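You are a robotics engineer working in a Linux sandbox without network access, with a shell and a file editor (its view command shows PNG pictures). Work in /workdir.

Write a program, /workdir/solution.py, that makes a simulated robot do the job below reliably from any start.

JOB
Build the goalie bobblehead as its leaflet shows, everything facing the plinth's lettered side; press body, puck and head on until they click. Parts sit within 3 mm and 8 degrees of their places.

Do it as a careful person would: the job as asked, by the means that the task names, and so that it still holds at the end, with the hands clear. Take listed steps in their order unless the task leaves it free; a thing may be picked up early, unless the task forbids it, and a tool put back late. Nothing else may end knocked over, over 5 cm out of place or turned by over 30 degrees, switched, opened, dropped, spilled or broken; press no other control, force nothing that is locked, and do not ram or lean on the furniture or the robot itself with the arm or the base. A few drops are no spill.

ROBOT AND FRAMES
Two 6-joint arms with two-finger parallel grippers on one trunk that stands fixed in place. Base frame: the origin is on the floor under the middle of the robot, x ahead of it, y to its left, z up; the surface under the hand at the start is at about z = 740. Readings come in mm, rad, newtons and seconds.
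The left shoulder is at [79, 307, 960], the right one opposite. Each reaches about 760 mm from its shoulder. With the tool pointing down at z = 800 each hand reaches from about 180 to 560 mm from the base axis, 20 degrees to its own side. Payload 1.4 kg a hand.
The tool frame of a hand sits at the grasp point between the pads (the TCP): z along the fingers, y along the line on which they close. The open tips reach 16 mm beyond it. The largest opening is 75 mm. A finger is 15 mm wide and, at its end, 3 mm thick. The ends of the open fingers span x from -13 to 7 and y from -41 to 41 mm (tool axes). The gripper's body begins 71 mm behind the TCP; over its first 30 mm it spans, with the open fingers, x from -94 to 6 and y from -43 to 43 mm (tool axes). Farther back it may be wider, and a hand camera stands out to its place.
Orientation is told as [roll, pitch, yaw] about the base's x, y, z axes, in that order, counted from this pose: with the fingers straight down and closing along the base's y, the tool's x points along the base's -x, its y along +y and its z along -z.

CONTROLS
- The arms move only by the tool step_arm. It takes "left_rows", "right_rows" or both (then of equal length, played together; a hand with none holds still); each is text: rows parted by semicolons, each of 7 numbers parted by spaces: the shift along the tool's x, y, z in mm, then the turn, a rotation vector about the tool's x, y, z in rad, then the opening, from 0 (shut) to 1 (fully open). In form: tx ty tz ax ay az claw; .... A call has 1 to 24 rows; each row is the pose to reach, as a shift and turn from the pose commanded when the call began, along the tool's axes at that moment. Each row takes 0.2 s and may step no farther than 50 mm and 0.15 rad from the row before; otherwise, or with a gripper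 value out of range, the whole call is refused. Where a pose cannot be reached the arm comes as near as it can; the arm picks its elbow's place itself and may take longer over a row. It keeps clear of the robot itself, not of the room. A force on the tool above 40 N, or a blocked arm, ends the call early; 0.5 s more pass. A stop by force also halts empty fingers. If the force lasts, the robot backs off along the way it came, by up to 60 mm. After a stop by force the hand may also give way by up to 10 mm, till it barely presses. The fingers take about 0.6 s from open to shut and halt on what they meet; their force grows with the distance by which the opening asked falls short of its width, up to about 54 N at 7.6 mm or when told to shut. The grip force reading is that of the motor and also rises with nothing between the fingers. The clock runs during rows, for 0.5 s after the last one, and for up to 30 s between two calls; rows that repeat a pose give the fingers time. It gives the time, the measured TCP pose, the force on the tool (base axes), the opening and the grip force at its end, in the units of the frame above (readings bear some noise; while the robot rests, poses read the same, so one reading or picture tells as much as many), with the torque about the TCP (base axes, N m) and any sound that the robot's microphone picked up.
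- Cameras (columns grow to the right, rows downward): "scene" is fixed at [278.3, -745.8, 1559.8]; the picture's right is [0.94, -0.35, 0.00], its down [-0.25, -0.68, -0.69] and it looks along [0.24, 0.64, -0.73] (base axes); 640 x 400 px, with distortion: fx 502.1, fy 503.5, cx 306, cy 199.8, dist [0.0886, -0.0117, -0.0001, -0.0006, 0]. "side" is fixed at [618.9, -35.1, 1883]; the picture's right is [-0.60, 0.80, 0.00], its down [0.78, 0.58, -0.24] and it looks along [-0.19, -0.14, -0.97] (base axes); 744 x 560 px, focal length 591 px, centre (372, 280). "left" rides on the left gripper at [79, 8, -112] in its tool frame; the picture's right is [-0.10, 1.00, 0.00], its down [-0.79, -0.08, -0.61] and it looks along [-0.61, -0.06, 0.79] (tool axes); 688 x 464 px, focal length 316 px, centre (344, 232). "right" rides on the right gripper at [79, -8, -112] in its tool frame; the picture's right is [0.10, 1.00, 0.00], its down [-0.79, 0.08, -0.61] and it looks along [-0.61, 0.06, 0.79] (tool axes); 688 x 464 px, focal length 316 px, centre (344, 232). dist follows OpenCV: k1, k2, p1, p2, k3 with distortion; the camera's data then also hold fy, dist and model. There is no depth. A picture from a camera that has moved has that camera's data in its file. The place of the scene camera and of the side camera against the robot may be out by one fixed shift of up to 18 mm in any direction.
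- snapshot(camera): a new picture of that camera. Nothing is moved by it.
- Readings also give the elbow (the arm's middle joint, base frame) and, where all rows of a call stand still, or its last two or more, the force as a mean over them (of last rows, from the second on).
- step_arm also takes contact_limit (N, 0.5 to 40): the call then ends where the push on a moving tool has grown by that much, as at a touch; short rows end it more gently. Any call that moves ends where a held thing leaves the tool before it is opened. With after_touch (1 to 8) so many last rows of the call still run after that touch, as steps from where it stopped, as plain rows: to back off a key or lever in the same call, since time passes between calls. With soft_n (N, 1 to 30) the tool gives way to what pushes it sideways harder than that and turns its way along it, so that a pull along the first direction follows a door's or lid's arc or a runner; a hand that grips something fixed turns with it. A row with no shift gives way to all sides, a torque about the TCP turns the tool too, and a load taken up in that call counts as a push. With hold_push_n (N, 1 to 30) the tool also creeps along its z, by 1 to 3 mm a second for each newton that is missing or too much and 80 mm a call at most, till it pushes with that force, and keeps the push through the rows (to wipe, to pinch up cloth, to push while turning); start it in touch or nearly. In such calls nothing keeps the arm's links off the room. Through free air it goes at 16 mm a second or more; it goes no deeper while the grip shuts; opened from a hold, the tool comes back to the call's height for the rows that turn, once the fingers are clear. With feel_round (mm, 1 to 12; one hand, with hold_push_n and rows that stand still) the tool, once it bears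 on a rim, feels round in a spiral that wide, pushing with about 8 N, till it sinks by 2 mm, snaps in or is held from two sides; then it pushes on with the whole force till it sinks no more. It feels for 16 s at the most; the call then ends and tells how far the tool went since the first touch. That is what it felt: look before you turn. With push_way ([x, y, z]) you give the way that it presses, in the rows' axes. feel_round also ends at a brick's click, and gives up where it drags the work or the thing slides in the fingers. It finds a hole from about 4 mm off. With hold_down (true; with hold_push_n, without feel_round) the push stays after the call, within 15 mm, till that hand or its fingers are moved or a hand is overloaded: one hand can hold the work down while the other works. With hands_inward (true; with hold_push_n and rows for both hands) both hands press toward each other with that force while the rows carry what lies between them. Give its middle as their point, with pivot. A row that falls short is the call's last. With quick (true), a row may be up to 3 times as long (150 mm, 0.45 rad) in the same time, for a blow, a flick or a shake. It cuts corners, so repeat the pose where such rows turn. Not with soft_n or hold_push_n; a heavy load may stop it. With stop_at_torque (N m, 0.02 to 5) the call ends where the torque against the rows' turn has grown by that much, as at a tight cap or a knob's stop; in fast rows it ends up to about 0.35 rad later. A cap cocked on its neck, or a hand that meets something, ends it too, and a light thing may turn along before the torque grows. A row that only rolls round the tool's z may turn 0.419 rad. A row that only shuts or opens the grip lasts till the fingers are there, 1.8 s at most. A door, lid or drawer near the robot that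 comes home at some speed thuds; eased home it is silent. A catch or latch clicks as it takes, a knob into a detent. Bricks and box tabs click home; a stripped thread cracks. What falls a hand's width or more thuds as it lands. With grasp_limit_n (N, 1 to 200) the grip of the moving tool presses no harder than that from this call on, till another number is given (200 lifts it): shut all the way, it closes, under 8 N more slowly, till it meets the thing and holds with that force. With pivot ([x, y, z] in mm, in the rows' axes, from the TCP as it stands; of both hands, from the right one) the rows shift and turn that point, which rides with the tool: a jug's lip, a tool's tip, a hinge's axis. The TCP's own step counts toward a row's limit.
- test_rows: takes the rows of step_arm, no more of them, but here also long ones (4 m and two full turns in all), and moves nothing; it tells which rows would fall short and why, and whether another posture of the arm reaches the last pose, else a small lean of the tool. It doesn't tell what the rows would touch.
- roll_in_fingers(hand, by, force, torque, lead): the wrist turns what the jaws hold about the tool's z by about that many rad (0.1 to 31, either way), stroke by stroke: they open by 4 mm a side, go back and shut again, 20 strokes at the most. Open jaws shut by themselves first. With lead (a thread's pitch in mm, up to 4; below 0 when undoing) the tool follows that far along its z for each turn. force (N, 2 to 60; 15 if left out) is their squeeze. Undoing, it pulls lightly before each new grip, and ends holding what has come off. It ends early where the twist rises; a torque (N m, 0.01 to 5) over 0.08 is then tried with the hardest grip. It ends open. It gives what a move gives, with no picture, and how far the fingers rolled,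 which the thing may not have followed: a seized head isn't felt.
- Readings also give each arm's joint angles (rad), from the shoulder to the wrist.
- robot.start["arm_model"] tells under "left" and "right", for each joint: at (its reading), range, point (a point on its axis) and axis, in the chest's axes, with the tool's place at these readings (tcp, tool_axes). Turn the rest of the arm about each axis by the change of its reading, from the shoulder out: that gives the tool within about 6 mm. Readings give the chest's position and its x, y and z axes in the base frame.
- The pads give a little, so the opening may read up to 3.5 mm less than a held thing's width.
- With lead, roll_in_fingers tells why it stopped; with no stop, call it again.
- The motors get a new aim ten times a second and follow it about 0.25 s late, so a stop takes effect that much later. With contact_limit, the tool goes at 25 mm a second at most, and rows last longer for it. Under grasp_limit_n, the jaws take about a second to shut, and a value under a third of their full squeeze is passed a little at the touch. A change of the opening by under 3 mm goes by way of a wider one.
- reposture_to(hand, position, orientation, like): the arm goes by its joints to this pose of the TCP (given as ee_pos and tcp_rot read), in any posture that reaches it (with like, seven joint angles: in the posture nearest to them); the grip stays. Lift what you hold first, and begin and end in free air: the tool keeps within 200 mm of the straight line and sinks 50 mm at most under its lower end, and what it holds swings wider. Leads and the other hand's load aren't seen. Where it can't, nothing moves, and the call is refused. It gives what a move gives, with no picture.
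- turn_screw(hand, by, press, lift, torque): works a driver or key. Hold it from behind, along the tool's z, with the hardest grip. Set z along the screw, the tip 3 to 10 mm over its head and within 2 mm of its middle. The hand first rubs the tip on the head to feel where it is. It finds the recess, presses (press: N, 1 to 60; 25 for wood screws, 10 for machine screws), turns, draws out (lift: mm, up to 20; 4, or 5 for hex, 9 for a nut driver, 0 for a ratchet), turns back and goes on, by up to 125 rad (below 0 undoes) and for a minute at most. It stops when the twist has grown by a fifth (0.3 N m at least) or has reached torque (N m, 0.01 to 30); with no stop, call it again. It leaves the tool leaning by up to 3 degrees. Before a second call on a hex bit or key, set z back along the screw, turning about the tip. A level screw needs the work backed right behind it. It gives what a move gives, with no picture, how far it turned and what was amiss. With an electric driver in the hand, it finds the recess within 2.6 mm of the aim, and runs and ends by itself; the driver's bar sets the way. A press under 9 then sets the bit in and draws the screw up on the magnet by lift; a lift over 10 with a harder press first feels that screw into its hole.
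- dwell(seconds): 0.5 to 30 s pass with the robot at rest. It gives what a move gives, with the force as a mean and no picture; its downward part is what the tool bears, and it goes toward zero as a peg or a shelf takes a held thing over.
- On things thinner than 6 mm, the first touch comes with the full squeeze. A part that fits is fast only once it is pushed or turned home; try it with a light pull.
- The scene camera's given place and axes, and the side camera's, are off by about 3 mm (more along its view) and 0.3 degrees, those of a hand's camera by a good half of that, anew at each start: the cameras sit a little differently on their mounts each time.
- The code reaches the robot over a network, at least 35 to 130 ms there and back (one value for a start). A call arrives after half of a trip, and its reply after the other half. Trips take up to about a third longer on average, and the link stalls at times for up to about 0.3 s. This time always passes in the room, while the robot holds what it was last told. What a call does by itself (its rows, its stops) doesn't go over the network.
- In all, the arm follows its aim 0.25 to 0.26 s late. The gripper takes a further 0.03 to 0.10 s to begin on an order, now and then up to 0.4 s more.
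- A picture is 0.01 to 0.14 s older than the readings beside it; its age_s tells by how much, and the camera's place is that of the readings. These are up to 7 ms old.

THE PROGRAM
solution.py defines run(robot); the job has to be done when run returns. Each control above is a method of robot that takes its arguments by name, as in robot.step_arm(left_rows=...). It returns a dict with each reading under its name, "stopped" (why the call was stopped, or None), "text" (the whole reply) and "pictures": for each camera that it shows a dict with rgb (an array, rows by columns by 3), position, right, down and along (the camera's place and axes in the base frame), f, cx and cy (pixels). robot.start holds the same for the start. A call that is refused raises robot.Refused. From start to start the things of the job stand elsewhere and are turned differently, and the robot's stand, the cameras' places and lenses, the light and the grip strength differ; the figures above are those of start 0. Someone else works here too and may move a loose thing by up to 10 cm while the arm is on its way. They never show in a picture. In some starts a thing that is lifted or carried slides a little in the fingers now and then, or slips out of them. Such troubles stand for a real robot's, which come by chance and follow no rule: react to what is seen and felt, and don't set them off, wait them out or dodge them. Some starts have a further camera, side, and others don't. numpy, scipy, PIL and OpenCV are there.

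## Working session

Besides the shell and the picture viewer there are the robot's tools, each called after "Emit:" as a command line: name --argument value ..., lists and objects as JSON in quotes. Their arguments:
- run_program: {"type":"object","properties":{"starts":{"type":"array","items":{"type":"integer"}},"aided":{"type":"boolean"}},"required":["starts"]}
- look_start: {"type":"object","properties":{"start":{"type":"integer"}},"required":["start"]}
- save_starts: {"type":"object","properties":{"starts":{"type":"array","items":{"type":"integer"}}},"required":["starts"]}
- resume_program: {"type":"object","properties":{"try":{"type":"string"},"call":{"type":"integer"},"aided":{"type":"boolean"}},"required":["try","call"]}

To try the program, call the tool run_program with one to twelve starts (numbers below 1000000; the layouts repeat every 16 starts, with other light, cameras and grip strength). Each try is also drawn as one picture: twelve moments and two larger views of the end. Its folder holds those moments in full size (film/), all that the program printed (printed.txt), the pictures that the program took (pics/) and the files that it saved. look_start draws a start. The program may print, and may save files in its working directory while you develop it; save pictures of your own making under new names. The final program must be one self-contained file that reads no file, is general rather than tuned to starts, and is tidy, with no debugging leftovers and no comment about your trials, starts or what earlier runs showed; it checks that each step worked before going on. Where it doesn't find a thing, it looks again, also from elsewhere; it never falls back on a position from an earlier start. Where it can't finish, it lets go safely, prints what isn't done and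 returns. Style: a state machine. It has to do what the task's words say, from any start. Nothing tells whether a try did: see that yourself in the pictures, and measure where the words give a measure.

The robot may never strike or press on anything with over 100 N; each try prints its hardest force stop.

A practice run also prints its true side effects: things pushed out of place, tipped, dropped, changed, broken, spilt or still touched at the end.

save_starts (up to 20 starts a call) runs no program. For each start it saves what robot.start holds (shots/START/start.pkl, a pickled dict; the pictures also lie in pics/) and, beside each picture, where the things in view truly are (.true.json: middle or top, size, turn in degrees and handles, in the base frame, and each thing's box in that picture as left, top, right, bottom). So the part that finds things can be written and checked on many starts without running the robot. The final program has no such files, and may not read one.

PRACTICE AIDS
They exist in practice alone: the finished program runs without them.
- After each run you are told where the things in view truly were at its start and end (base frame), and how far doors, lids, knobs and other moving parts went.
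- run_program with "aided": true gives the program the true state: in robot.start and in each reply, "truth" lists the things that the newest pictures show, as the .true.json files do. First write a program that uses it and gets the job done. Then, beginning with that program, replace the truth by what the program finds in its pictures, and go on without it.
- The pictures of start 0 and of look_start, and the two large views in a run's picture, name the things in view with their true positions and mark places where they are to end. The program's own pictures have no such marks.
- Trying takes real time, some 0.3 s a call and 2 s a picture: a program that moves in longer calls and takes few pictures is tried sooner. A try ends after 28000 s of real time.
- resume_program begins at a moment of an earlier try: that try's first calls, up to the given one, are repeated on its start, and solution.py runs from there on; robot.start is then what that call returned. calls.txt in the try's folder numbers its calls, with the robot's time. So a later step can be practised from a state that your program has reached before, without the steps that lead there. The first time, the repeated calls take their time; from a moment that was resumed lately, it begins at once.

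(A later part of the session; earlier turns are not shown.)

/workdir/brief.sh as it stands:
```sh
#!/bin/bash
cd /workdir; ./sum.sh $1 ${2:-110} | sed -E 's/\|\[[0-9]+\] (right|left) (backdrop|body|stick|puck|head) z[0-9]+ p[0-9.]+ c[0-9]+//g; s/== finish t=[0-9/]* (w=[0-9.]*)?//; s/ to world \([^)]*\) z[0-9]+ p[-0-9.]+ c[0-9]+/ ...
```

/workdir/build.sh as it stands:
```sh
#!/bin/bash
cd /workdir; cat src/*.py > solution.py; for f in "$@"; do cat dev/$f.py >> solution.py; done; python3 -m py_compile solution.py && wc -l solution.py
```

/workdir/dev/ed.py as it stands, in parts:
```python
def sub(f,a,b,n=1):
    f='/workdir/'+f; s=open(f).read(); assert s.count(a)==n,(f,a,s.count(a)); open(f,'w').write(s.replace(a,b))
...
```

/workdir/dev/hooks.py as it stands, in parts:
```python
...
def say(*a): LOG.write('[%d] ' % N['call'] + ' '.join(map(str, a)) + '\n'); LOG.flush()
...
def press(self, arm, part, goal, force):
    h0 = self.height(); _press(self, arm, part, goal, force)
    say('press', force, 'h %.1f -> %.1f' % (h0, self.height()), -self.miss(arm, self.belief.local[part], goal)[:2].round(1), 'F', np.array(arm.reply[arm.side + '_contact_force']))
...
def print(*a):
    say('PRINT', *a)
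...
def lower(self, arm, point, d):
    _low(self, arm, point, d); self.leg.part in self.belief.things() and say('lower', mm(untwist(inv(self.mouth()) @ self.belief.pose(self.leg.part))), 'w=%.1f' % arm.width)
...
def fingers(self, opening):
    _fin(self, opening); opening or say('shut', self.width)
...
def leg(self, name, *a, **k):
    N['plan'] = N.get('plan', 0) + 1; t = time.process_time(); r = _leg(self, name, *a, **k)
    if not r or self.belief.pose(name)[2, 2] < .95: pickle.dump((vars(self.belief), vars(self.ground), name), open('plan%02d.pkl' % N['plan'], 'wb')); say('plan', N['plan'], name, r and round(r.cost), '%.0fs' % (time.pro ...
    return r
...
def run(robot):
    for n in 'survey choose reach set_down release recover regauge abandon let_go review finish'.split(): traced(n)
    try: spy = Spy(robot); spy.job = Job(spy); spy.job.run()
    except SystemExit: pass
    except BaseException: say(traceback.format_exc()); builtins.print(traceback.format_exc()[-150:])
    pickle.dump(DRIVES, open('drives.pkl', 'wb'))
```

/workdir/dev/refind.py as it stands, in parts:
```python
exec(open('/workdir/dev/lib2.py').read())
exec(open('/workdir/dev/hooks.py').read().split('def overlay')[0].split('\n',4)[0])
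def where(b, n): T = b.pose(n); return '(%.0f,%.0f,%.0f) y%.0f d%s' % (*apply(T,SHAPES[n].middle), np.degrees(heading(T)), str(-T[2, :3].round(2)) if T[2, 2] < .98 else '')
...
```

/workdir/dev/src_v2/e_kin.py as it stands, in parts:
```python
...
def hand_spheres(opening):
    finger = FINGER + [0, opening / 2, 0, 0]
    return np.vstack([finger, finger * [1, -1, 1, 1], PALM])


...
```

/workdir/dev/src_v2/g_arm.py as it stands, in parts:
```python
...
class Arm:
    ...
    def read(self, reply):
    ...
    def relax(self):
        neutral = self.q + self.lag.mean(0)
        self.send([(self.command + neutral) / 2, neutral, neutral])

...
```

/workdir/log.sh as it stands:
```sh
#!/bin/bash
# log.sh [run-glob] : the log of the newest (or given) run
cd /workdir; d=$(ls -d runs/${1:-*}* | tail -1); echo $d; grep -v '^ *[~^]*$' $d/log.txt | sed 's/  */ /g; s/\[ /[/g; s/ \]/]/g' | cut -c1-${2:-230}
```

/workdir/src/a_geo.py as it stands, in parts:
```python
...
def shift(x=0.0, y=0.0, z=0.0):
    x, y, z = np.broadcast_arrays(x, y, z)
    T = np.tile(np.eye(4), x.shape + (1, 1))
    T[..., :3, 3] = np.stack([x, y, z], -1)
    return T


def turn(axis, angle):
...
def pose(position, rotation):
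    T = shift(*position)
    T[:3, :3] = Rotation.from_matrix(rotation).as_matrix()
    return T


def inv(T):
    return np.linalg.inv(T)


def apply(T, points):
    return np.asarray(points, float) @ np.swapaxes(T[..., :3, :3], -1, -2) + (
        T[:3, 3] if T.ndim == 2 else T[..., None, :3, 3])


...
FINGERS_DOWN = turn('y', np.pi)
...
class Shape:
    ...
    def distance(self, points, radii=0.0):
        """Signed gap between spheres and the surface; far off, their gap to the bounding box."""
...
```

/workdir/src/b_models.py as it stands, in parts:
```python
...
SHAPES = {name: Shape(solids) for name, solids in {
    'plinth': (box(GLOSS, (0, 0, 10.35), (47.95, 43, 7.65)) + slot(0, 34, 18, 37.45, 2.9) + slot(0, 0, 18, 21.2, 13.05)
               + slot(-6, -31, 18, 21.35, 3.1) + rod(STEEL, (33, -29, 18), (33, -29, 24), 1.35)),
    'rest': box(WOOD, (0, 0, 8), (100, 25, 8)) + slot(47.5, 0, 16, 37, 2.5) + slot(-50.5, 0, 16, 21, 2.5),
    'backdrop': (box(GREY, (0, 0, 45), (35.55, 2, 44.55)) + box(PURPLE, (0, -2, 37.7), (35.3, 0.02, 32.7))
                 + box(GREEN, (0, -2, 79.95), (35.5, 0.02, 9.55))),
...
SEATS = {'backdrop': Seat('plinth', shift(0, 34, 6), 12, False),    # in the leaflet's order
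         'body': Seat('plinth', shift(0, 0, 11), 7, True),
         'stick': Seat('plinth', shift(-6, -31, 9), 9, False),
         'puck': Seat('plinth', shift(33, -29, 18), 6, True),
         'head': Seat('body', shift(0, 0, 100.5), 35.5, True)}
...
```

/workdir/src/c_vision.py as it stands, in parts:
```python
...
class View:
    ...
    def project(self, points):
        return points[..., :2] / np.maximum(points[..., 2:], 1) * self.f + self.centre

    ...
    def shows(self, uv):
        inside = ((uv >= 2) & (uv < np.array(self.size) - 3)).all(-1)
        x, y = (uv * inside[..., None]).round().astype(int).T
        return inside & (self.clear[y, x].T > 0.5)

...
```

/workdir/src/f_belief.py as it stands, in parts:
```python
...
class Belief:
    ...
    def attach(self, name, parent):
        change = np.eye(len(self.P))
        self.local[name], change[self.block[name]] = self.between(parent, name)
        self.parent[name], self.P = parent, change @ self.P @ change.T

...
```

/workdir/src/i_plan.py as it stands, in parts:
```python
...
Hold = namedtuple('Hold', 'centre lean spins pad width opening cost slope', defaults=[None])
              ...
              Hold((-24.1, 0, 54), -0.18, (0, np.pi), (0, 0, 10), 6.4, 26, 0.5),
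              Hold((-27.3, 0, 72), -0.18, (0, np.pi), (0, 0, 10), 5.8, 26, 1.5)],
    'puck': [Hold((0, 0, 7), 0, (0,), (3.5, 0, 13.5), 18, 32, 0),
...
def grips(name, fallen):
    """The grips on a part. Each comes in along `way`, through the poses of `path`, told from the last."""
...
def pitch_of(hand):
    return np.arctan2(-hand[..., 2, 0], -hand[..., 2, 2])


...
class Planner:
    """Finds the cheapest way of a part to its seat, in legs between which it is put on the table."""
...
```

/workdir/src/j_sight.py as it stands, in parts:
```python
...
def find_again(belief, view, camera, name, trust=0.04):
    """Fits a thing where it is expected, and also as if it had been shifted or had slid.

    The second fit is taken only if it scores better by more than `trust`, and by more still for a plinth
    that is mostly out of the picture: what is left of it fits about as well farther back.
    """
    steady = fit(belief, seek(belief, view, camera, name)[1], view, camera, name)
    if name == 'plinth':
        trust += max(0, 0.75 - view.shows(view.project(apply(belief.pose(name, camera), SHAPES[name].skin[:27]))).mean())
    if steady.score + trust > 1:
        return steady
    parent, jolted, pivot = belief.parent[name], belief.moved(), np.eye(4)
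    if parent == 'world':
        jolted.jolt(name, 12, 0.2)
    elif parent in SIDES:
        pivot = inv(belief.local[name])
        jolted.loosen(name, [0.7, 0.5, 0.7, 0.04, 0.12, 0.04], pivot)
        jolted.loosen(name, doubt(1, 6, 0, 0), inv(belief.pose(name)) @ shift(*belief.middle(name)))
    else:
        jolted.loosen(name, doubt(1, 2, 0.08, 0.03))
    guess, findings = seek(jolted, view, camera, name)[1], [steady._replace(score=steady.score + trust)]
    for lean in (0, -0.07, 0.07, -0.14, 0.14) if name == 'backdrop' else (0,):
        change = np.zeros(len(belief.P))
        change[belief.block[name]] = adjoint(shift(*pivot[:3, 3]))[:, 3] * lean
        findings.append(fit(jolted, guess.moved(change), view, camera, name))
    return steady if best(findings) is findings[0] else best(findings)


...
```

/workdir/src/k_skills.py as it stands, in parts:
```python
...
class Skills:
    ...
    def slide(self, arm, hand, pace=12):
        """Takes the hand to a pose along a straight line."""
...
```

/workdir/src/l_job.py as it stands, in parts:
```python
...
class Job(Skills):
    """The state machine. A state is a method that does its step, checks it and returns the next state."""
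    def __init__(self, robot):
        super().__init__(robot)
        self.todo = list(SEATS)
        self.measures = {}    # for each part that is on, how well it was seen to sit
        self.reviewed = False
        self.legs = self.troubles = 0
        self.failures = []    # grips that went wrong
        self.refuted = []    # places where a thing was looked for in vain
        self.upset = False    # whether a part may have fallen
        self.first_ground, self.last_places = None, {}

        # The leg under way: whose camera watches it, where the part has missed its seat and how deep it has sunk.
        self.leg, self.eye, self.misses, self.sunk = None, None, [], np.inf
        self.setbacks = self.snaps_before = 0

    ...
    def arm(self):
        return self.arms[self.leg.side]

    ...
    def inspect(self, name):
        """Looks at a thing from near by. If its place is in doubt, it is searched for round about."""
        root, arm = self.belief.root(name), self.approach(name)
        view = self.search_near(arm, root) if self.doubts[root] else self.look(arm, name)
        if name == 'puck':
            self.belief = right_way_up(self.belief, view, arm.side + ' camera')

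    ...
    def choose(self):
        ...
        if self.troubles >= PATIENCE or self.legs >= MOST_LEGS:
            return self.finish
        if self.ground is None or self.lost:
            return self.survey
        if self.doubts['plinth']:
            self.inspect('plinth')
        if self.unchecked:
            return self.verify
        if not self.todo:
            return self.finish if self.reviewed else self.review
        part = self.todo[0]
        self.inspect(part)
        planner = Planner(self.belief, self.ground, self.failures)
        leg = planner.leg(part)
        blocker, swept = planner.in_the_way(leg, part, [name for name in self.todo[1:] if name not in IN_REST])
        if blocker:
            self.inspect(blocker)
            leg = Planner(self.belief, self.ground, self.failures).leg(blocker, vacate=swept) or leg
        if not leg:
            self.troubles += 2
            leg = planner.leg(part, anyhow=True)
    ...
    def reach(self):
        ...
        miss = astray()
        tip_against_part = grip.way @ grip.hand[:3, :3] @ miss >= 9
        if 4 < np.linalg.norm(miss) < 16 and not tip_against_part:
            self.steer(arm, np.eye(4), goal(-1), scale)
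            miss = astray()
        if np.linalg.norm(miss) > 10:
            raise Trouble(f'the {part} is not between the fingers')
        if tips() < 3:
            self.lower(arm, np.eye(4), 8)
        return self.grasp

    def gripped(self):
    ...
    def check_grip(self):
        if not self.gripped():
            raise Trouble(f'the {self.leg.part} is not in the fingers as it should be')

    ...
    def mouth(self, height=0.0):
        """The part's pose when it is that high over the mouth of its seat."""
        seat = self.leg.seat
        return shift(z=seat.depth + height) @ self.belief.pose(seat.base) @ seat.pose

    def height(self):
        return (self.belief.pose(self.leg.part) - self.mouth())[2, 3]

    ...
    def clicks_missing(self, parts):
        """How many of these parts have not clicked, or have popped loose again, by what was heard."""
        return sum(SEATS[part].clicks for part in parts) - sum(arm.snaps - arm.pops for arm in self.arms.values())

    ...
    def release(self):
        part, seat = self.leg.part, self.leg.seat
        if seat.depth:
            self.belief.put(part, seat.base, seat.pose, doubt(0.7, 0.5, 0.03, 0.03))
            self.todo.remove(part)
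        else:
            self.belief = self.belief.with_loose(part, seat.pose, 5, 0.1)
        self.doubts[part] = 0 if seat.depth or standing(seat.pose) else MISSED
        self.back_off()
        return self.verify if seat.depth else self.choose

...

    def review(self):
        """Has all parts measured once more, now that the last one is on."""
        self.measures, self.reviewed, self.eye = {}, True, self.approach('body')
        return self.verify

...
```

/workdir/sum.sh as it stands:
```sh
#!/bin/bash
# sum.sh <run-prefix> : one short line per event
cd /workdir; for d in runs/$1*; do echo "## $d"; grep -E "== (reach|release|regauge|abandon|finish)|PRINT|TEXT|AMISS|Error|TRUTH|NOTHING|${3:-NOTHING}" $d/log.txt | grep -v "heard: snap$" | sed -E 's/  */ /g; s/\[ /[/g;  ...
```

View /tmp/crop.png

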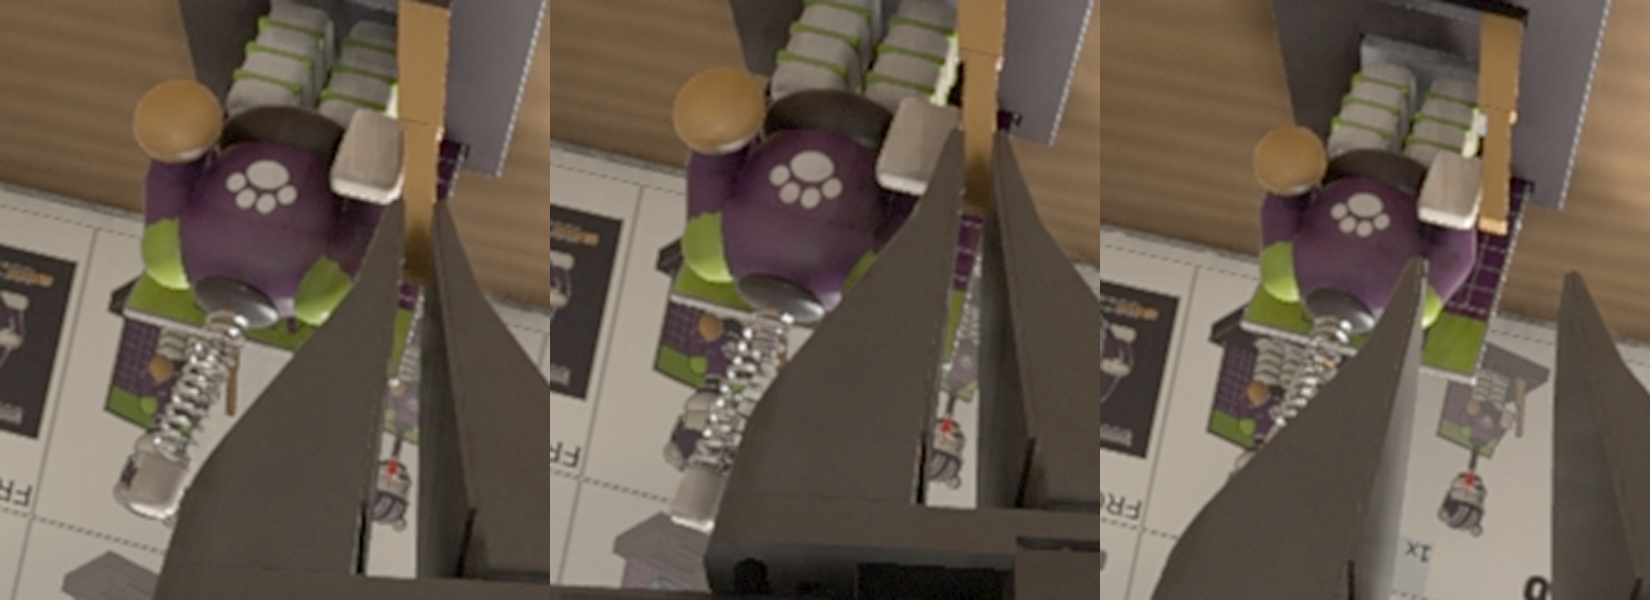

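```bash
cd /workdir; cat > /tmp/e.py <<'E'
exec(open('/workdir/dev/ed.py').read())
sub('src/i_plan.py',"Hold((-27.3, 0, 72), -0.18, (0, np.pi), (0, 0, 10), 5.8, 26, 1.5)","Hold((-27.3, 0, 72), -0.18, (0, np.pi), (-1.2, 0, 11), 5.8, 26, 1.5)")
sub('src/j_sight.py','''        trust += max(0, 0.75 - view.shows(view.project(apply(belief.pose(name, camera), SHAPES[name].skin[:27]))).mean())
''','''        block = apply(belief.pose(name, camera), SHAPES[name].skin[:27])
        trust += max(0, 0.75 - view.shows(view.project(block)).mean())
''')
sub('src/l_job.py','''        self.reviewed = False
''','''        self.reviewed = self.mended = False
''')
sub('src/l_job.py','''        if not self.todo:
            return self.finish if self.reviewed else self.review
''','''        if not self.todo:
            return self.finish if self.reviewed else self.review
        if self.todo[0] == 'puck' and self.clicks_missing(['body']) > 0 and not self.mended:
            return self.mend
''')
sub('src/l_job.py','''            self.lower(arm, np.eye(4), 8)
        return self.grasp
''','''            self.lower(arm, np.eye(4), 8)
        return self.grasp if part in self.todo else self.reseat
''')
sub('src/l_job.py','''        seat = self.leg.seat
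        if seat.clicks:
            return self.arm.snaps''','''        seat = self.leg.seat
        if self.leg.part not in self.todo:
            return True
        if seat.clicks:
            return self.arm.snaps''')
sub('src/l_job.py','''            self.todo.remove(part)
''','''            self.todo = [name for name in self.todo if name != part]
            self.measures.pop(part, None)
''')
sub('src/l_job.py','''    def review(self):''','''    def mend(self):
        """Plans to take hold of the body where it stands, for it was heard to pop loose."""
        self.mended = True
        self.inspect('body')
        self.leg = Planner(self.belief, self.ground, self.failures).leg('body')
        return self.reach if self.leg and self.leg.seat.depth else self.choose

    def reseat(self):
        """Presses the body till it clicks again."""
        arm, self.eye = self.arm, self.arm
        arm.fingers(0)
        self.check_grip()
        self.belief.attach('body', arm.side)
        for force in range(4, 25, 4):
            if self.clicks_missing(['body']) > 0:
                self.press(arm, 'body', self.mouth(-self.leg.seat.depth - 1), force)
        arm.relax()
        return self.release

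    def review(self):''')
sub('dev/hooks.py',"let_go review finish","let_go review finish mend reseat")
E
python3 /tmp/e.py; cat > dev/poke.py <<'E'

# ---- development harness: knocks the body loose with the fingers after the stick is in, to practise mending
_back = Job.back_off
def back_off(self):
    _back(self)
    if self.leg.part == 'stick' and self.leg.seat.depth and not N.get('poked'):
        N['poked'] = True; arm = self.arm; start = self.belief.pose(arm.side); arm.fingers(0)
        H = self.belief.pose('body') @ turn('z', np.pi / 2) @ turn('y', -0.6) @ FINGERS_DOWN
        at = lambda y: shift(*(apply(self.belief.pose('body'), np.array([3, y, 78.])) - apply(H, np.array([2, 0, 16.])))) @ H
        self.slide(arm, shift(z=25) @ at(-35)); self.slide(arm, at(-22))
        for y in range(-12, 14, 3):
            self.slide(arm, at(y))
            if arm.pops: break
        say('POKED', y, arm.pops); self.slide(arm, at(-25)); self.slide(arm, shift(z=40) @ at(-45))
Job.back_off = back_off
_rel = Job.release
def release(self):
    part = self.leg.part; nxt = _rel(self)
    return self.finish if part == 'puck' and self.leg.seat.depth else nxt
Job.release = release
E
./build.sh hooks poke; python3 - <<'E'
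exec(open('/workdir/dev/lib2.py').read())
for g in grips('stick',False):
    H=inv(SEATS['body'].pose)@SEATS['stick'].pose@g.hand
    if H[1,2]>0 and g.hand[2,3]>78: print('z%.0f p%.2f'%(g.hand[2,3],pitch_of(g.hand)),[round(float(SHAPES['body'].distance(apply(H,hand_spheres(w)[:,:3]),hand_spheres(w)[:,3]).min()),1) for w in (g.width,g.opening)],end='; ')
E
```

```text
2345 solution.py
z83 p0.10 [6.3, 4.7]; z82 p0.25 [6.8, 6.4]; z82 p0.40 [7.2, 7.9]; z81 p0.55 [7.3, 7.8]; z80 p0.70 [7.1, 7.5]; z78 p0.85 [6.8, 7.2]; 
```

Emit:
run_program --starts '[59,61,50]'

```text
start 59: the program ran to its end; ended at 338 s after 169 calls; force stops 0; side effects: none; picture: runs/031_start59/film.png
truly, at the start (base frame, mm): backdrop board middle [408.0, -442.0, 791.0], turned -73.0 degrees; goalie stick middle [378.0, -343.0, 787.0], turned -73.0 degrees; goalie body middle [505.0, -445.0, 786.0], turned -55.0 degrees; tiny puck middle [420.0, -87.0, 745.0], turned -3.0 degrees; polar bear head middle [425.0, -592.0, 772.0], turned 22.0 degrees; slotted rest middle [394.0, -396.0, 748.0], turned -73.0 degrees; neck spring middle [509.0, -442.0, 855.0], turned to -0.0 degrees (shut 0.0, open 10.0); yellow button cap middle [430.0, 120.0, 749.0], turned -90.0 degrees; bobblehead plinth middle [455.0, -200.0, 752.0], turned -90.0 degrees; blue battery middle [430.0, 188.0, 765.0], turned -90.0 degrees; battery cover middle [510.0, 100.0, 758.0], turned -90.0 degrees; blue battery middle [495.0, 188.0, 765.0], turned -90.0 degrees; thumb nut middle [430.0, 250.0, 747.0], turned -90.0 degrees; thumb nut middle [495.0, 250.0, 747.0], turned -90.0 degrees
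truly, at the end (base frame, mm): backdrop board middle [488.0, -201.0, 791.0], turned -90.0 degrees; goalie stick middle [423.0, -189.0, 789.0], turned -90.0 degrees; goalie body middle [448.0, -201.0, 798.0], turned -90.0 degrees; tiny puck middle [425.0, -234.0, 763.0], turned -3.0 degrees; polar bear head middle [425.0, -592.0, 772.0], turned 22.0 degrees; slotted rest middle [395.0, -397.0, 748.0], turned -73.0 degrees; neck spring middle [454.0, -201.0, 866.0], turned to -0.0 degrees (shut 0.0, open 10.0); goal light base middle [470.0, 437.0, 769.0], turned -90.0 degrees; thumb nut middle [430.0, 250.0, 747.0], turned -90.0 degrees; bobblehead plinth middle [454.0, -201.0, 752.0], turned -90.0 degrees; blue battery middle [430.0, 188.0, 765.0], turned -90.0 degrees; thumb nut middle [495.0, 250.0, 747.0], turned -90.0 degrees; blue battery middle [495.0, 188.0, 765.0], turned -90.0 degrees; small cherry jar middle [-85.0, -572.0, 773.0], turned 180.0 degrees
truly, parts that move: neck spring turns from 0 (shut) to 10 (open) degrees: -0 at the start, -0 to 1 on the way, -0 at the end

start 61: the program ran to its end; ended at 359 s after 186 calls; force stops 0; side effects: none; picture: runs/031_start61/film.png
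truly, at the start (base frame, mm): backdrop board middle [518.0, -525.0, 791.0], turned -96.0 degrees; goalie stick middle [529.0, -422.0, 787.0], turned -96.0 degrees; goalie body middle [383.0, -164.0, 786.0], turned -35.0 degrees; tiny puck middle [521.0, 1.0, 745.0], turned 157.0 degrees; polar bear head middle [437.0, -358.0, 772.0], turned 107.0 degrees; neck spring middle [386.0, -160.0, 855.0], turned to -0.0 degrees (shut 0.0, open 10.0); yellow button cap middle [480.0, 120.0, 749.0], turned -90.0 degrees; slotted rest middle [523.0, -478.0, 748.0], turned -96.0 degrees; blue battery middle [480.0, 188.0, 765.0], turned -90.0 degrees; bobblehead plinth middle [505.0, -200.0, 752.0], turned -90.0 degrees; battery cover middle [560.0, 100.0, 758.0], turned -90.0 degrees; blue battery middle [545.0, 188.0, 765.0], turned -90.0 degrees; thumb nut middle [480.0, 250.0, 747.0], turned -90.0 degrees; thumb nut middle [545.0, 250.0, 747.0], turned -90.0 degrees
truly, at the end (base frame, mm): backdrop board middle [538.0, -201.0, 791.0], turned -91.0 degrees; goalie stick middle [474.0, -188.0, 789.0], turned -91.0 degrees; goalie body middle [499.0, -201.0, 798.0], turned -91.0 degrees; tiny puck middle [475.0, -233.0, 763.0], turned 159.0 degrees; polar bear head middle [437.0, -358.0, 772.0], turned 107.0 degrees; goal light base middle [520.0, 437.0, 769.0], turned -90.0 degrees; neck spring middle [504.0, -201.0, 866.0], turned to -0.0 degrees (shut 0.0, open 10.0); thumb nut middle [480.0, 250.0, 747.0], turned -90.0 degrees; small cherry jar middle [-35.0, -572.0, 773.0], turned 180.0 degrees; slotted rest middle [524.0, -478.0, 748.0], turned -96.0 degrees; blue battery middle [480.0, 188.0, 765.0], turned -90.0 degrees; thumb nut middle [545.0, 250.0, 747.0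], turned -90.0 degrees
truly, parts that move: neck spring turns from 0 (shut) to 10 (open) degrees: -0 at the start, -0 to 1 on the way, -0 at the end

start 50: the program ran to its end; ended at 637 s after 325 calls; force stops 0; side effects: none; picture: runs/031_start50/film.png
truly, at the start (base frame, mm): backdrop board middle [605.0, 37.0, 791.0], turned -14.0 degrees; goalie stick middle [505.0, 62.0, 787.0], turned -14.0 degrees; goalie body middle [559.0, 223.0, 786.0], turned 125.0 degrees; tiny puck middle [411.0, 109.0, 745.0], turned -36.0 degrees; polar bear head middle [322.0, 147.0, 772.0], turned 175.0 degrees; bobblehead plinth middle [428.0, 216.0, 752.0], turned -45.0 degrees; neck spring middle [555.0, 220.0, 855.0], turned to -0.0 degrees (shut 0.0, open 10.0); battery cover middle [255.0, 467.0, 758.0], turned -45.0 degrees; yellow button cap middle [184.0, 424.0, 749.0], turned -45.0 degrees; goalie bobblehead leaflet middle [596.0, 447.0, 873.0], turned -59.0 degrees; blue battery middle [182.0, 518.0, 765.0], turned -45.0 degrees; blue battery middle [136.0, 472.0, 765.0], turned -45.0 degrees; slotted rest middle [559.0, 49.0, 748.0], turned -14.0 degrees; thumb nut middle [138.0, 562.0, 747.0], turned -45.0 degrees; small cherry jar middle [309.0, -429.0, 773.0], turned -135.0 degrees
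truly, at the end (base frame, mm): backdrop board middle [451.0, 238.0, 791.0], turned -45.0 degrees; goalie stick middle [397.0, 200.0, 789.0], turned -45.0 degrees; goalie body middle [423.0, 210.0, 798.0], turned -45.0 degrees; tiny puck middle [429.0, 170.0, 763.0], turned -6.0 degrees; polar bear head middle [444.0, -80.0, 772.0], turned 46.0 degrees; mini ginger ale can middle [238.0, -500.0, 784.0], turned -135.0 degrees; small cherry jar middle [309.0, -429.0, 773.0], turned -135.0 degrees; battery cover middle [255.0, 467.0, 758.0], turned -45.0 degrees; yellow button cap middle [184.0, 424.0, 749.0], turned -45.0 degrees; blue battery middle [182.0, 518.0, 765.0], turned -45.0 degrees; blue battery middle [136.0, 472.0, 765.0], turned -45.0 degrees; small juice box middle [302.0, -564.0, 782.0], turned -135.0 degrees; small sage tin middle [373.0, -493.0, 768.0], turned -135.0 degrees; neck spring middle [426.0, 214.0, 866.0], turned to 0.0 degrees (shut 0.0, open 10.0); thumb nut middle [138.0, 562.0, 747.0], turned -45.0 degrees; chilling stone box middle [394.0, -585.0, 758.0], turned -135.0 degrees
truly, parts that move: neck spring turns from 0 (shut) to 10 (open) degrees: -0 at the start, -0.1 to 3.9 on the way, 0 at the end
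```

```bash
cd /workdir; for s in 59 61 50; do echo "## $s"; ./log.sh 031_start$s 110 | sed -n '/== release.*stick/,/== reach.*puck/p' | grep -v " look \| steer \|choose\|NEAR"; done; ./brief.sh 031_start50 | cut -c1-700
```

```text
## 59
[118] == release t=250/146 stick misses []
[121] shut 0.1
[132] POKED 12 0
[135] measure stick 0.69 [-0.3 0.6 -0.1 0. 0.2 0.5]
[137] == reach t=286/149 right puck to plinth z20 p0.70 c25
## 61
[132] == release t=267/149 stick misses []
[135] shut 0.0
[146] POKED 12 0
[149] measure stick 0.71 [-0.3 0.6 -0.2 -0.4 -0. -0.3]
[151] == reach t=302/153 right puck to plinth z20 p0.70 c24
## 50
[276] == release t=548/216 stick misses []
[279] shut 0.0
[286] PRINT release: the right hand cannot reach its goal
[286] == recover t=567/216 w=0.0
[290] measure stick 0.73 [0.4 0.3 0.5 -0.6 0.4 0.5]
[292] == reach t=580/220 right puck to plinth z20 p0.70 c24
## runs/031_start50
[24] right head>T|[101] align: the plinth is not seen|[102] == regauge w=71.2|[164] backdrop misses [[-0.9, 1.0, -1.4], [-0.5, 0.2, 0.5], [-0.4, 0.1, 0.7]]|[169] left body>T|[286] release: the right hand cannot reach its goal|[323]  backdrop 0.5mm 0.3d body 0.3mm 0.3d stick 0.7mm 0.9d puck put on, but not measured head not done|
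```

```bash
cd /workdir; ./log.sh 031_start50 200 | awk -F'[][]' '$2>=48 && $2<=165' | sed -E 's/backdrop/bd/g; s/-?0\.[012]?( |\])/0\1/g' | cut -c1-120 | grep -v "r bd 0.[0-9]* \[[^]]*\]$" | head -70;  ./log.sh 030_start79 200 | awk -F'[][]' '$2>=75 && $2<=168' | sed -E 's/backdrop/bd/g; s/-?0\.[012]?( |\])/0\1/g' | cut -c1-120 | grep "reach\|lower\|press"
```

```text
[49] look 14 r rest 0.78 [-0.4 0.6 0.6 0 0 0] bd 0.88 [0 0 0 0 0 0]
[49] == reach t=136/114 right bd to plinth z65 p1.00 c16
[51] look 15 r rest 0.77 [-0.3 -1.2 1.5 0 0 0] bd 0.90 [0 0 0 0 0 0]
[53] look 16 r rest 0.77 [0 -0.5 0.4 0 0 0] bd 0.90 [0 0 0 0 0 0]
[64] steer 3 [3.3 -1. -1.6 0 0 0.4] -> [1.8 0.6 -1.3 -0.6 0 0.4] 1.1
[65] look 17 r rest 0.62 [0 0 0 0 0 0] bd 0.88 [0 -0.5 0.7 -6.6 0 0]
[68] look 18 r rest 0.71 [1.2 0 0.9 0 0 0] bd 0.90 [0 0 0 0 0 0]
[69] shut 71.2
[73] look 20 r plinth 0.50 [0 1.8 -0.8 0 0 0] bd 0.86 [0 0 0 0 0 0]
[75] look 21 r bd 0.88 [0 0 0 0 0 0] plinth 0.59 [0 1.1 0 0 0 0]
[77] look 22 r bd 0.86 [0 0 0 0 0 0] plinth 0.54 [0 0 0 0 0 0]
[79] lower [-0.9 1. 0 -0.7 -0.6 0] w=71.2
[80] press 2 h 0 -> -1.3 [-1.9 3.] F [0.4 3.3 4.3]
[81] press 2 h -1.3 -> -1.9 [-1.9 2.6] F [0.7 5. 2.7]
[82] look 23 r bd 0.84 [0 0 0 0 0 0] plinth 0.60 [1.2 0.4 -0.6 0 0 0]
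[83] press 4 h -1.4 -> -2.9 [-3.1 1.9] F [0 2.8 7.3]
[84] press 4 h -2.9 -> -3.1 [-2.9 1.9] F [-2. -0.6 4.5]
[85] look 24 r bd 0.85 [0 0 0 0 0 0] plinth 0.56 [0 0 0 0 0 0]
[86] press 6 h -2.9 -> -2.7 [-3. 2.2] F [-1.2 -0.3 6.7]
[87] look 25 r bd 0.85 [0 0 0 0 0 0] plinth 0.52 [0 0 0 0 0 0]
[88] press 8 h -2.8 -> -2.8 [-3.1 2.1] F [-1.3 0.9 7.4]
[89] look 26 r bd 0.85 [0 0 0 0 0 0] plinth 0.53 [0 0 0 0 0 0]
[93] look 27 r bd 0.87 [0 0 0 0 0 0] plinth 0.66 [-0.7 0 0 0 0 0]
[97] steer 4 [0.6 1.7 -4.7 0 0 0] -> [-0.3 0.7 1.7 0.3 0.7 -0.3] 0.9
[98] look 28 r bd 0.83 [0 0 0 0 0 0] plinth 0.65 [-0.5 -1.2 1.2 0 0 0]
[101] look 29 r bd 0.86 [0 0 0 0 0 0] plinth 0.41 [0 0.5 0.4 0 0 0]
[101] PRINT align: the plinth is not seen where it should be
[101] == recover t=231/143 w=71.2
[102] == regauge t=236/143 w=71.2
[104] NEAR 30 plinth 0.75/1 (418,217,753) y-45 d 6s
[105] plan 6 bd 21 1s
[107] look 32 r plinth 0.68 [1.3 1.9 0 0 0 0] bd 0.88 [0 0 0 0 0 0]
[109] look 33 r bd 0.88 [0 0 0 0 0 0] plinth 0.58 [-0.9 0.5 -0.6 0 0 0]
[111] look 34 r bd 0.85 [0 0 0 0 0 0] plinth 0.62 [0 0 0 0 0 0]
[113] lower [-0.5 0 0 -0.6 -0.5 0] w=71.2
[114] press 2 h 0 -> 0 [-1.3 2.9] F [0 2.5 5.]
[115] look 35 r bd 0.84 [0 0 0 0 0 0] plinth 0.67 [0 0 -0.4 0 0 0]
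[116] press 4 h 0.5 -> -1.0 [-1.4 2.5] F [-0.6 1.9 5.7]
[117] press 4 h -1.0 -> -1.3 [-1.6 2.5] F [-0.7 0 5.3]
[118] look 36 r bd 0.86 [0 0 0 0 0 0] plinth 0.56 [0 0 0 0 0 0]
[122] look 37 r bd 0.88 [0 0 0 0 0 0] plinth 0.68 [-0.4 -0.3 0 0 0 0]
[125] look 38 r bd 0.86 [0 0 0 0 0 0] plinth 0.62 [0.3 0 -0.9 0 0 0]
[127] lower [-0.4 0 1.1 -0.5 0 0] w=71.2
[128] press 2 h 1.1 -> 0.6 [-0.9 2.9] F [-0.4 1.9 4.8]
[129] look 39 r bd 0.83 [0 0 0 0 0 0] plinth 0.71 [0 -1.3 0 0 0 0]
[130] press 4 h 0.7 -> 0 [-0.4 3.7] F [1.4 3.8 3.3]
[131] look 40 r bd 0.84 [0 0 0 0 0 0] plinth 0.54 [0.3 0 0 0 0 0]
[135] look 41 r bd 0.87 [0 0 0 0 0 0] plinth 0.58 [-1.1 -0.5 0 0 0 0]
[138] steer 3 [-0.5 0.6 -5.1 0.3 0 0] -> [-0.5 1.2 2.2 0.8 0 0.4] 1.1
[139] look 42 r bd 0.86 [0 0 0 0 0 0] plinth 0.62 [0 0 0 0 0 0]
[143] steer 4 [-0.5 1.2 2.1 0.9 0 0.4] -> [0 0 0.6 0.6 0 0.4] 0.5
[144] look 43 r bd 0.84 [0 0 0 0 0 0] plinth 0.64 [1. 0 0.6 0 0 0]
[150] steer 6 [1. 0 1.2 0.6 -0.3 0.4] -> [0 -0.4 -0.9 0.4 0 0] 0.4
[151] look 44 r bd 0.86 [0 0 0 0 0 0] plinth 0.68 [0.8 -0.7 -0.5 0 0 0]
[155] lower [-0.3 0 0.4 -0.7 -0.3 0] w=71.2
[156] press 2 h 0.4 -> 0 [-0.7 1.1] F [-0.6 -0.7 7.2]
[157] look 45 r bd 0.84 [0 0 0 0 0 0] plinth 0.62 [0 0 0.3 0 0 0]
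[158] press 4 h -0.5 -> -2.1 [-1.1 0.6] F [-2. -2.2 8.8]
[159] press 4 h -2.1 -> -2.4 [-1.2 0.6] F [-3.3 -3.6 8.7]
[160] look 46 r bd 0.84 [0 0 0 0 0 0] plinth 0.56 [0 -0.3 -0.5 0 0 0]
[161] press 6 h -1.9 -> -13.4 [-0.3 -3.5] F [-0.4 -0.7 7.3]
[162] press 6 h -13.4 -> -14.3 [0 -3.7] F [-4.7 -7. 10.5]
[163] look 47 r bd 0.85 [0 0 0 0 0 0] plinth 0.59 [-3.4 -8. 0 0 0 0.3]
[164] == release t=337/180 bd misses [[-0.9, 1.0, -1.4], [-0.5, 0.2, 0.5], [-0.4, 0.1, 0.7]]
[100] lower [0 1.8 0 0 -1. 0] w=70.8
[101] press 2 h 0 -> -1.3 [-0.9 2.4] F [2.3 3.1 1.4]
[102] press 2 h -1.3 -> -1.3 [-0.8 2.5] F [-2.7 -2.1 2.]
[105] press 4 h -1.3 -> -1.7 [-0.5 2.2] F [-0.5 0 3.4]
[118] lower [0.6 0 0.3 -0.4 -0.4 0] w=70.8
[119] press 2 h 0.3 -> -0.5 [0 0.9] F [0 1.2 3.]
[122] press 4 h -0.6 -> -1.9 [-0.3 0.6] F [-1.7 -0.4 6.5]
[123] press 4 h -1.9 -> -1.9 [-0.4 0.7] F [-1.9 -0.4 5.5]
[126] press 6 h -1.9 -> -2.8 [-0.6 0.8] F [-1.7 -0.7 8.]
[129] press 8 h -2.8 -> -2.9 [-0.6 1.1] F [-2. -2.9 7.5]
[141] lower [-1.2 0.5 0 -0.8 0 0] w=70.7
[142] press 2 h 0 -> -0.6 [-1. 1.4] F [1.2 1.4 3.1]
[145] press 4 h -0.6 -> -1.6 [-0.8 0.6] F [-1.1 -0.7 5.1]
[161] lower [1.7 0 -0.4 -0.4 -0.6 0] w=70.7
[162] press 2 h -0.4 -> -4.9 [1.3 -1.6] F [1.1 1.4 2.4]
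[163] press 2 h -4.9 -> -12.3 [1.2 -2.8] F [-4. -6.6 4.2]
[164] press 2 h -12.3 -> -12.8 [1.7 -1.] F [-6.5 -8.3 5.8]
```

```bash
cd /workdir; cat > dev/poke.py <<'E'

# ---- development harness: pretends that a pop was heard after the stick, to practise mending
_rel = Job.release
def release(self):
    part, arm = self.leg.part, self.arm; seated = self.leg.seat.depth; nxt = _rel(self)
    if part == 'stick' and seated and not N.get('poked'): N['poked'] = True; arm.pops += 1
    return self.finish if part == 'body' and N.get('poked') else nxt
Job.release = release
E
./build.sh hooks poke
```

```text
2333 solution.py
```

Emit:
run_program --starts '[59,56,51]'

```text
start 59: the program ran to its end; ended at 307 s after 148 calls; force stops 0; side effects: none; picture: runs/032_start59/film.png
truly, at the start (base frame, mm): backdrop board middle [408.0, -442.0, 791.0], turned -73.0 degrees; goalie stick middle [378.0, -343.0, 787.0], turned -73.0 degrees; goalie body middle [505.0, -445.0, 786.0], turned -55.0 degrees; tiny puck middle [420.0, -87.0, 745.0], turned -3.0 degrees; polar bear head middle [425.0, -592.0, 772.0], turned 22.0 degrees; slotted rest middle [394.0, -396.0, 748.0], turned -73.0 degrees; neck spring middle [509.0, -442.0, 855.0], turned to -0.0 degrees (shut 0.0, open 10.0); yellow button cap middle [430.0, 120.0, 749.0], turned -90.0 degrees; bobblehead plinth middle [455.0, -200.0, 752.0], turned -90.0 degrees; blue battery middle [430.0, 188.0, 765.0], turned -90.0 degrees; battery cover middle [510.0, 100.0, 758.0], turned -90.0 degrees; blue battery middle [495.0, 188.0, 765.0], turned -90.0 degrees; thumb nut middle [430.0, 250.0, 747.0], turned -90.0 degrees; thumb nut middle [495.0, 250.0, 747.0], turned -90.0 degrees
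truly, at the end (base frame, mm): backdrop board middle [489.0, -200.0, 791.0], turned -90.0 degrees; goalie stick middle [424.0, -188.0, 789.0], turned -90.0 degrees; goalie body middle [450.0, -200.0, 798.0], turned -89.0 degrees; tiny puck middle [420.0, -87.0, 745.0], turned -3.0 degrees; polar bear head middle [425.0, -592.0, 772.0], turned 22.0 degrees; slotted rest middle [394.0, -397.0, 748.0], turned -74.0 degrees; neck spring middle [455.0, -200.0, 866.0], turned to 0.0 degrees (shut 0.0, open 10.0); goal light base middle [470.0, 437.0, 769.0], turned -90.0 degrees; thumb nut middle [430.0, 250.0, 747.0], turned -90.0 degrees; bobblehead plinth middle [455.0, -200.0, 752.0], turned -90.0 degrees; blue battery middle [430.0, 188.0, 765.0], turned -90.0 degrees; thumb nut middle [495.0, 250.0, 747.0], turned -90.0 degrees; blue battery middle [495.0, 188.0, 765.0], turned -90.0 degrees; small cherry jar middle [-85.0, -572.0, 773.0], turned 180.0 degrees
truly, parts that move: neck spring turns from 0 (shut) to 10 (open) degrees: -0 at the start, -0 to 0.1 on the way, 0 at the end

start 56: the program ran to its end; ended at 331 s after 166 calls; force stops 0; side effects: none; picture: runs/032_start56/film.png
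truly, at the start (base frame, mm): backdrop board middle [503.0, -487.0, 791.0], turned -83.0 degrees; goalie stick middle [492.0, -384.0, 787.0], turned -83.0 degrees; goalie body middle [486.0, -62.0, 786.0], turned -106.0 degrees; tiny puck middle [525.0, -153.0, 745.0], turned -179.0 degrees; polar bear head middle [511.0, 44.0, 772.0], turned 146.0 degrees; neck spring middle [491.0, -63.0, 855.0], turned to -0.0 degrees (shut 0.0, open 10.0); slotted rest middle [498.0, -439.0, 748.0], turned -83.0 degrees; yellow button cap middle [580.0, 170.0, 749.0], turned -90.0 degrees; blue battery middle [580.0, 238.0, 765.0], turned -90.0 degrees; bobblehead plinth middle [605.0, -150.0, 752.0], turned -90.0 degrees; battery cover middle [660.0, 150.0, 758.0], turned -90.0 degrees; thumb nut middle [580.0, 300.0, 747.0], turned -90.0 degrees
truly, at the end (base frame, mm): backdrop board middle [639.0, -150.0, 791.0], turned -90.0 degrees; goalie stick middle [574.0, -139.0, 789.0], turned -90.0 degrees; goalie body middle [600.0, -150.0, 798.0], turned -90.0 degrees; tiny puck middle [525.0, -153.0, 745.0], turned -179.0 degrees; polar bear head middle [511.0, 44.0, 772.0], turned 146.0 degrees; slotted rest middle [497.0, -439.0, 748.0], turned -85.0 degrees
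truly, parts that move: neck spring turns from 0 (shut) to 10 (open) degrees: -0 at the start, -0 to -0 on the way, 0 at the end

start 51: the program ran to its end; ended at 345 s after 168 calls; force stops 0; side effects: none; picture: runs/032_start51/film.png
truly, at the start (base frame, mm): backdrop board middle [272.0, -579.0, 791.0], turned -154.0 degrees; goalie stick middle [365.0, -533.0, 787.0], turned -154.0 degrees; goalie body middle [603.0, -147.0, 786.0], turned -169.0 degrees; tiny puck middle [395.0, -366.0, 745.0], turned 27.0 degrees; polar bear head middle [480.0, -133.0, 772.0], turned 117.0 degrees; slotted rest middle [315.0, -557.0, 748.0], turned -154.0 degrees; bobblehead plinth middle [499.0, -286.0, 752.0], turned -135.0 degrees; goalie bobblehead leaflet middle [626.0, -387.0, 873.0], turned -136.0 degrees; neck spring middle [604.0, -152.0, 855.0], turned to -0.0 degrees (shut 0.0, open 10.0)
truly, at the end (base frame, mm): backdrop board middle [523.0, -310.0, 791.0], turned -134.0 degrees; goalie stick middle [484.0, -256.0, 789.0], turned -134.0 degrees; goalie body middle [494.0, -282.0, 798.0], turned -135.0 degrees; tiny puck middle [395.0, -366.0, 745.0], turned 27.0 degrees; polar bear head middle [480.0, -133.0, 772.0], turned 117.0 degrees; slotted rest middle [316.0, -557.0, 748.0], turned -154.0 degrees; neck spring middle [498.0, -286.0, 866.0], turned to 0.0 degrees (shut 0.0, open 10.0); bobblehead plinth middle [498.0, -286.0, 752.0], turned -134.0 degrees; goalie bobblehead leaflet middle [626.0, -387.0, 873.0], turned -136.0 degrees
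truly, parts that move: neck spring turns from 0 (shut) to 10 (open) degrees: -0 at the start, -0 to -0 on the way, 0 at the end
```

```bash
cd /workdir; for s in 59 56 51; do echo "## $s"; ./log.sh 032_start$s 110 | sed -n '/== mend/,$p' | grep -v " look \| steer \|choose\|NEAR\|from its\|not done$"; done
```

```text
## 59
[124] == mend t=259/163 
[126] == reach t=264/165 right body to plinth z86 p0.40 c17
[137] == reseat t=282/171 w=74.7
[138] shut 45.9
[139] press 4 h -6.3 -> -6.3 [-0.2 -0.5] F [0.8 0.8 8.8]
[140] press 8 h -6.3 -> -6.6 [-0.1 -0.7] F [-1.8 0.7 13.8]
[141] press 12 h -6.6 -> -7.1 [-0.1 -0.8] F [-1.1 0. 15.4]
[142] press 16 h -7.1 -> -8.1 [-0.5 -1.4] F [-2.9 -0.3 17.7]
[143] press 20 h -8.1 -> -8.1 [-0.5 -1.4] F [-4.1 -0.4 17.4]
[144] press 24 h -8.1 -> -8.1 [-0.5 -1.4] F [-3.8 -0.7 16.7]
[145] == release t=298/171 body misses []
[147] == finish t=302/171 w=74.6
[148] PRINT body: put on, but not measured
[148] PRINT not done: a part has popped loose and has not clicked again
## 56
[140] == mend t=281/165 
[142] == reach t=285/167 right body to plinth z70 p0.55 c16
[154] == reseat t=305/173 w=74.6
[155] shut 58.5
[156] press 4 h -6.4 -> -8.1 [0.3 -1.3] F [4. 1.9 7.7]
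[157] press 8 h -8.1 -> -8.3 [0.3 -1.5] F [-0.2 -1.1 9.7]
[158] press 12 h -8.3 -> -8.2 [0.3 -1.6] F [-4.5 -1.8 11.1]
[159] press 16 h -8.2 -> -8.4 [0.3 -1.9] F [-3.9 -1.4 11.4]
[160] press 20 h -8.4 -> -7.9 [0.1 -1.3] F [-6.3 -1.3 10.7]
[161] press 24 h -7.9 -> -8.4 [0.3 -1.8] F [-1.1 -0.2 10.9]
[162] == release t=321/173 body misses []
[164] == finish t=325/173 w=75.0
[166] PRINT body: put on, but not measured
[166] PRINT not done: a part has popped loose and has not clicked again
## 51
[145] == mend t=299/169 
[147] == reach t=304/171 right body to plinth z70 p0.55 c16
[157] == reseat t=321/177 w=74.4
[158] shut 58.3
[159] press 4 h -6.4 -> -7.6 [0.8 -1.2] F [3.3 1.7 5.5]
[160] press 8 h -7.6 -> -8.4 [1.8 -1.1] F [2.9 1.7 11.]
[161] press 12 h -8.4 -> -7.8 [1.7 -1.] F [-0.5 1.2 12.9]
[162] press 16 h -7.8 -> -7.9 [1.9 -1.5] F [-1.1 1.1 16.1]
[163] press 20 h -7.9 -> -7.9 [1.9 -1.5] F [-1.1 -0.6 16.1]
[164] press 24 h -7.9 -> -7.8 [1.8 -1.5] F [-2.6 0. 16.1]
[165] == release t=336/177 body misses []
[167] == finish t=340/177 w=74.7
[168] PRINT body: put on, but not measured
[168] PRINT not done: a part has popped loose and has not clicked again
```

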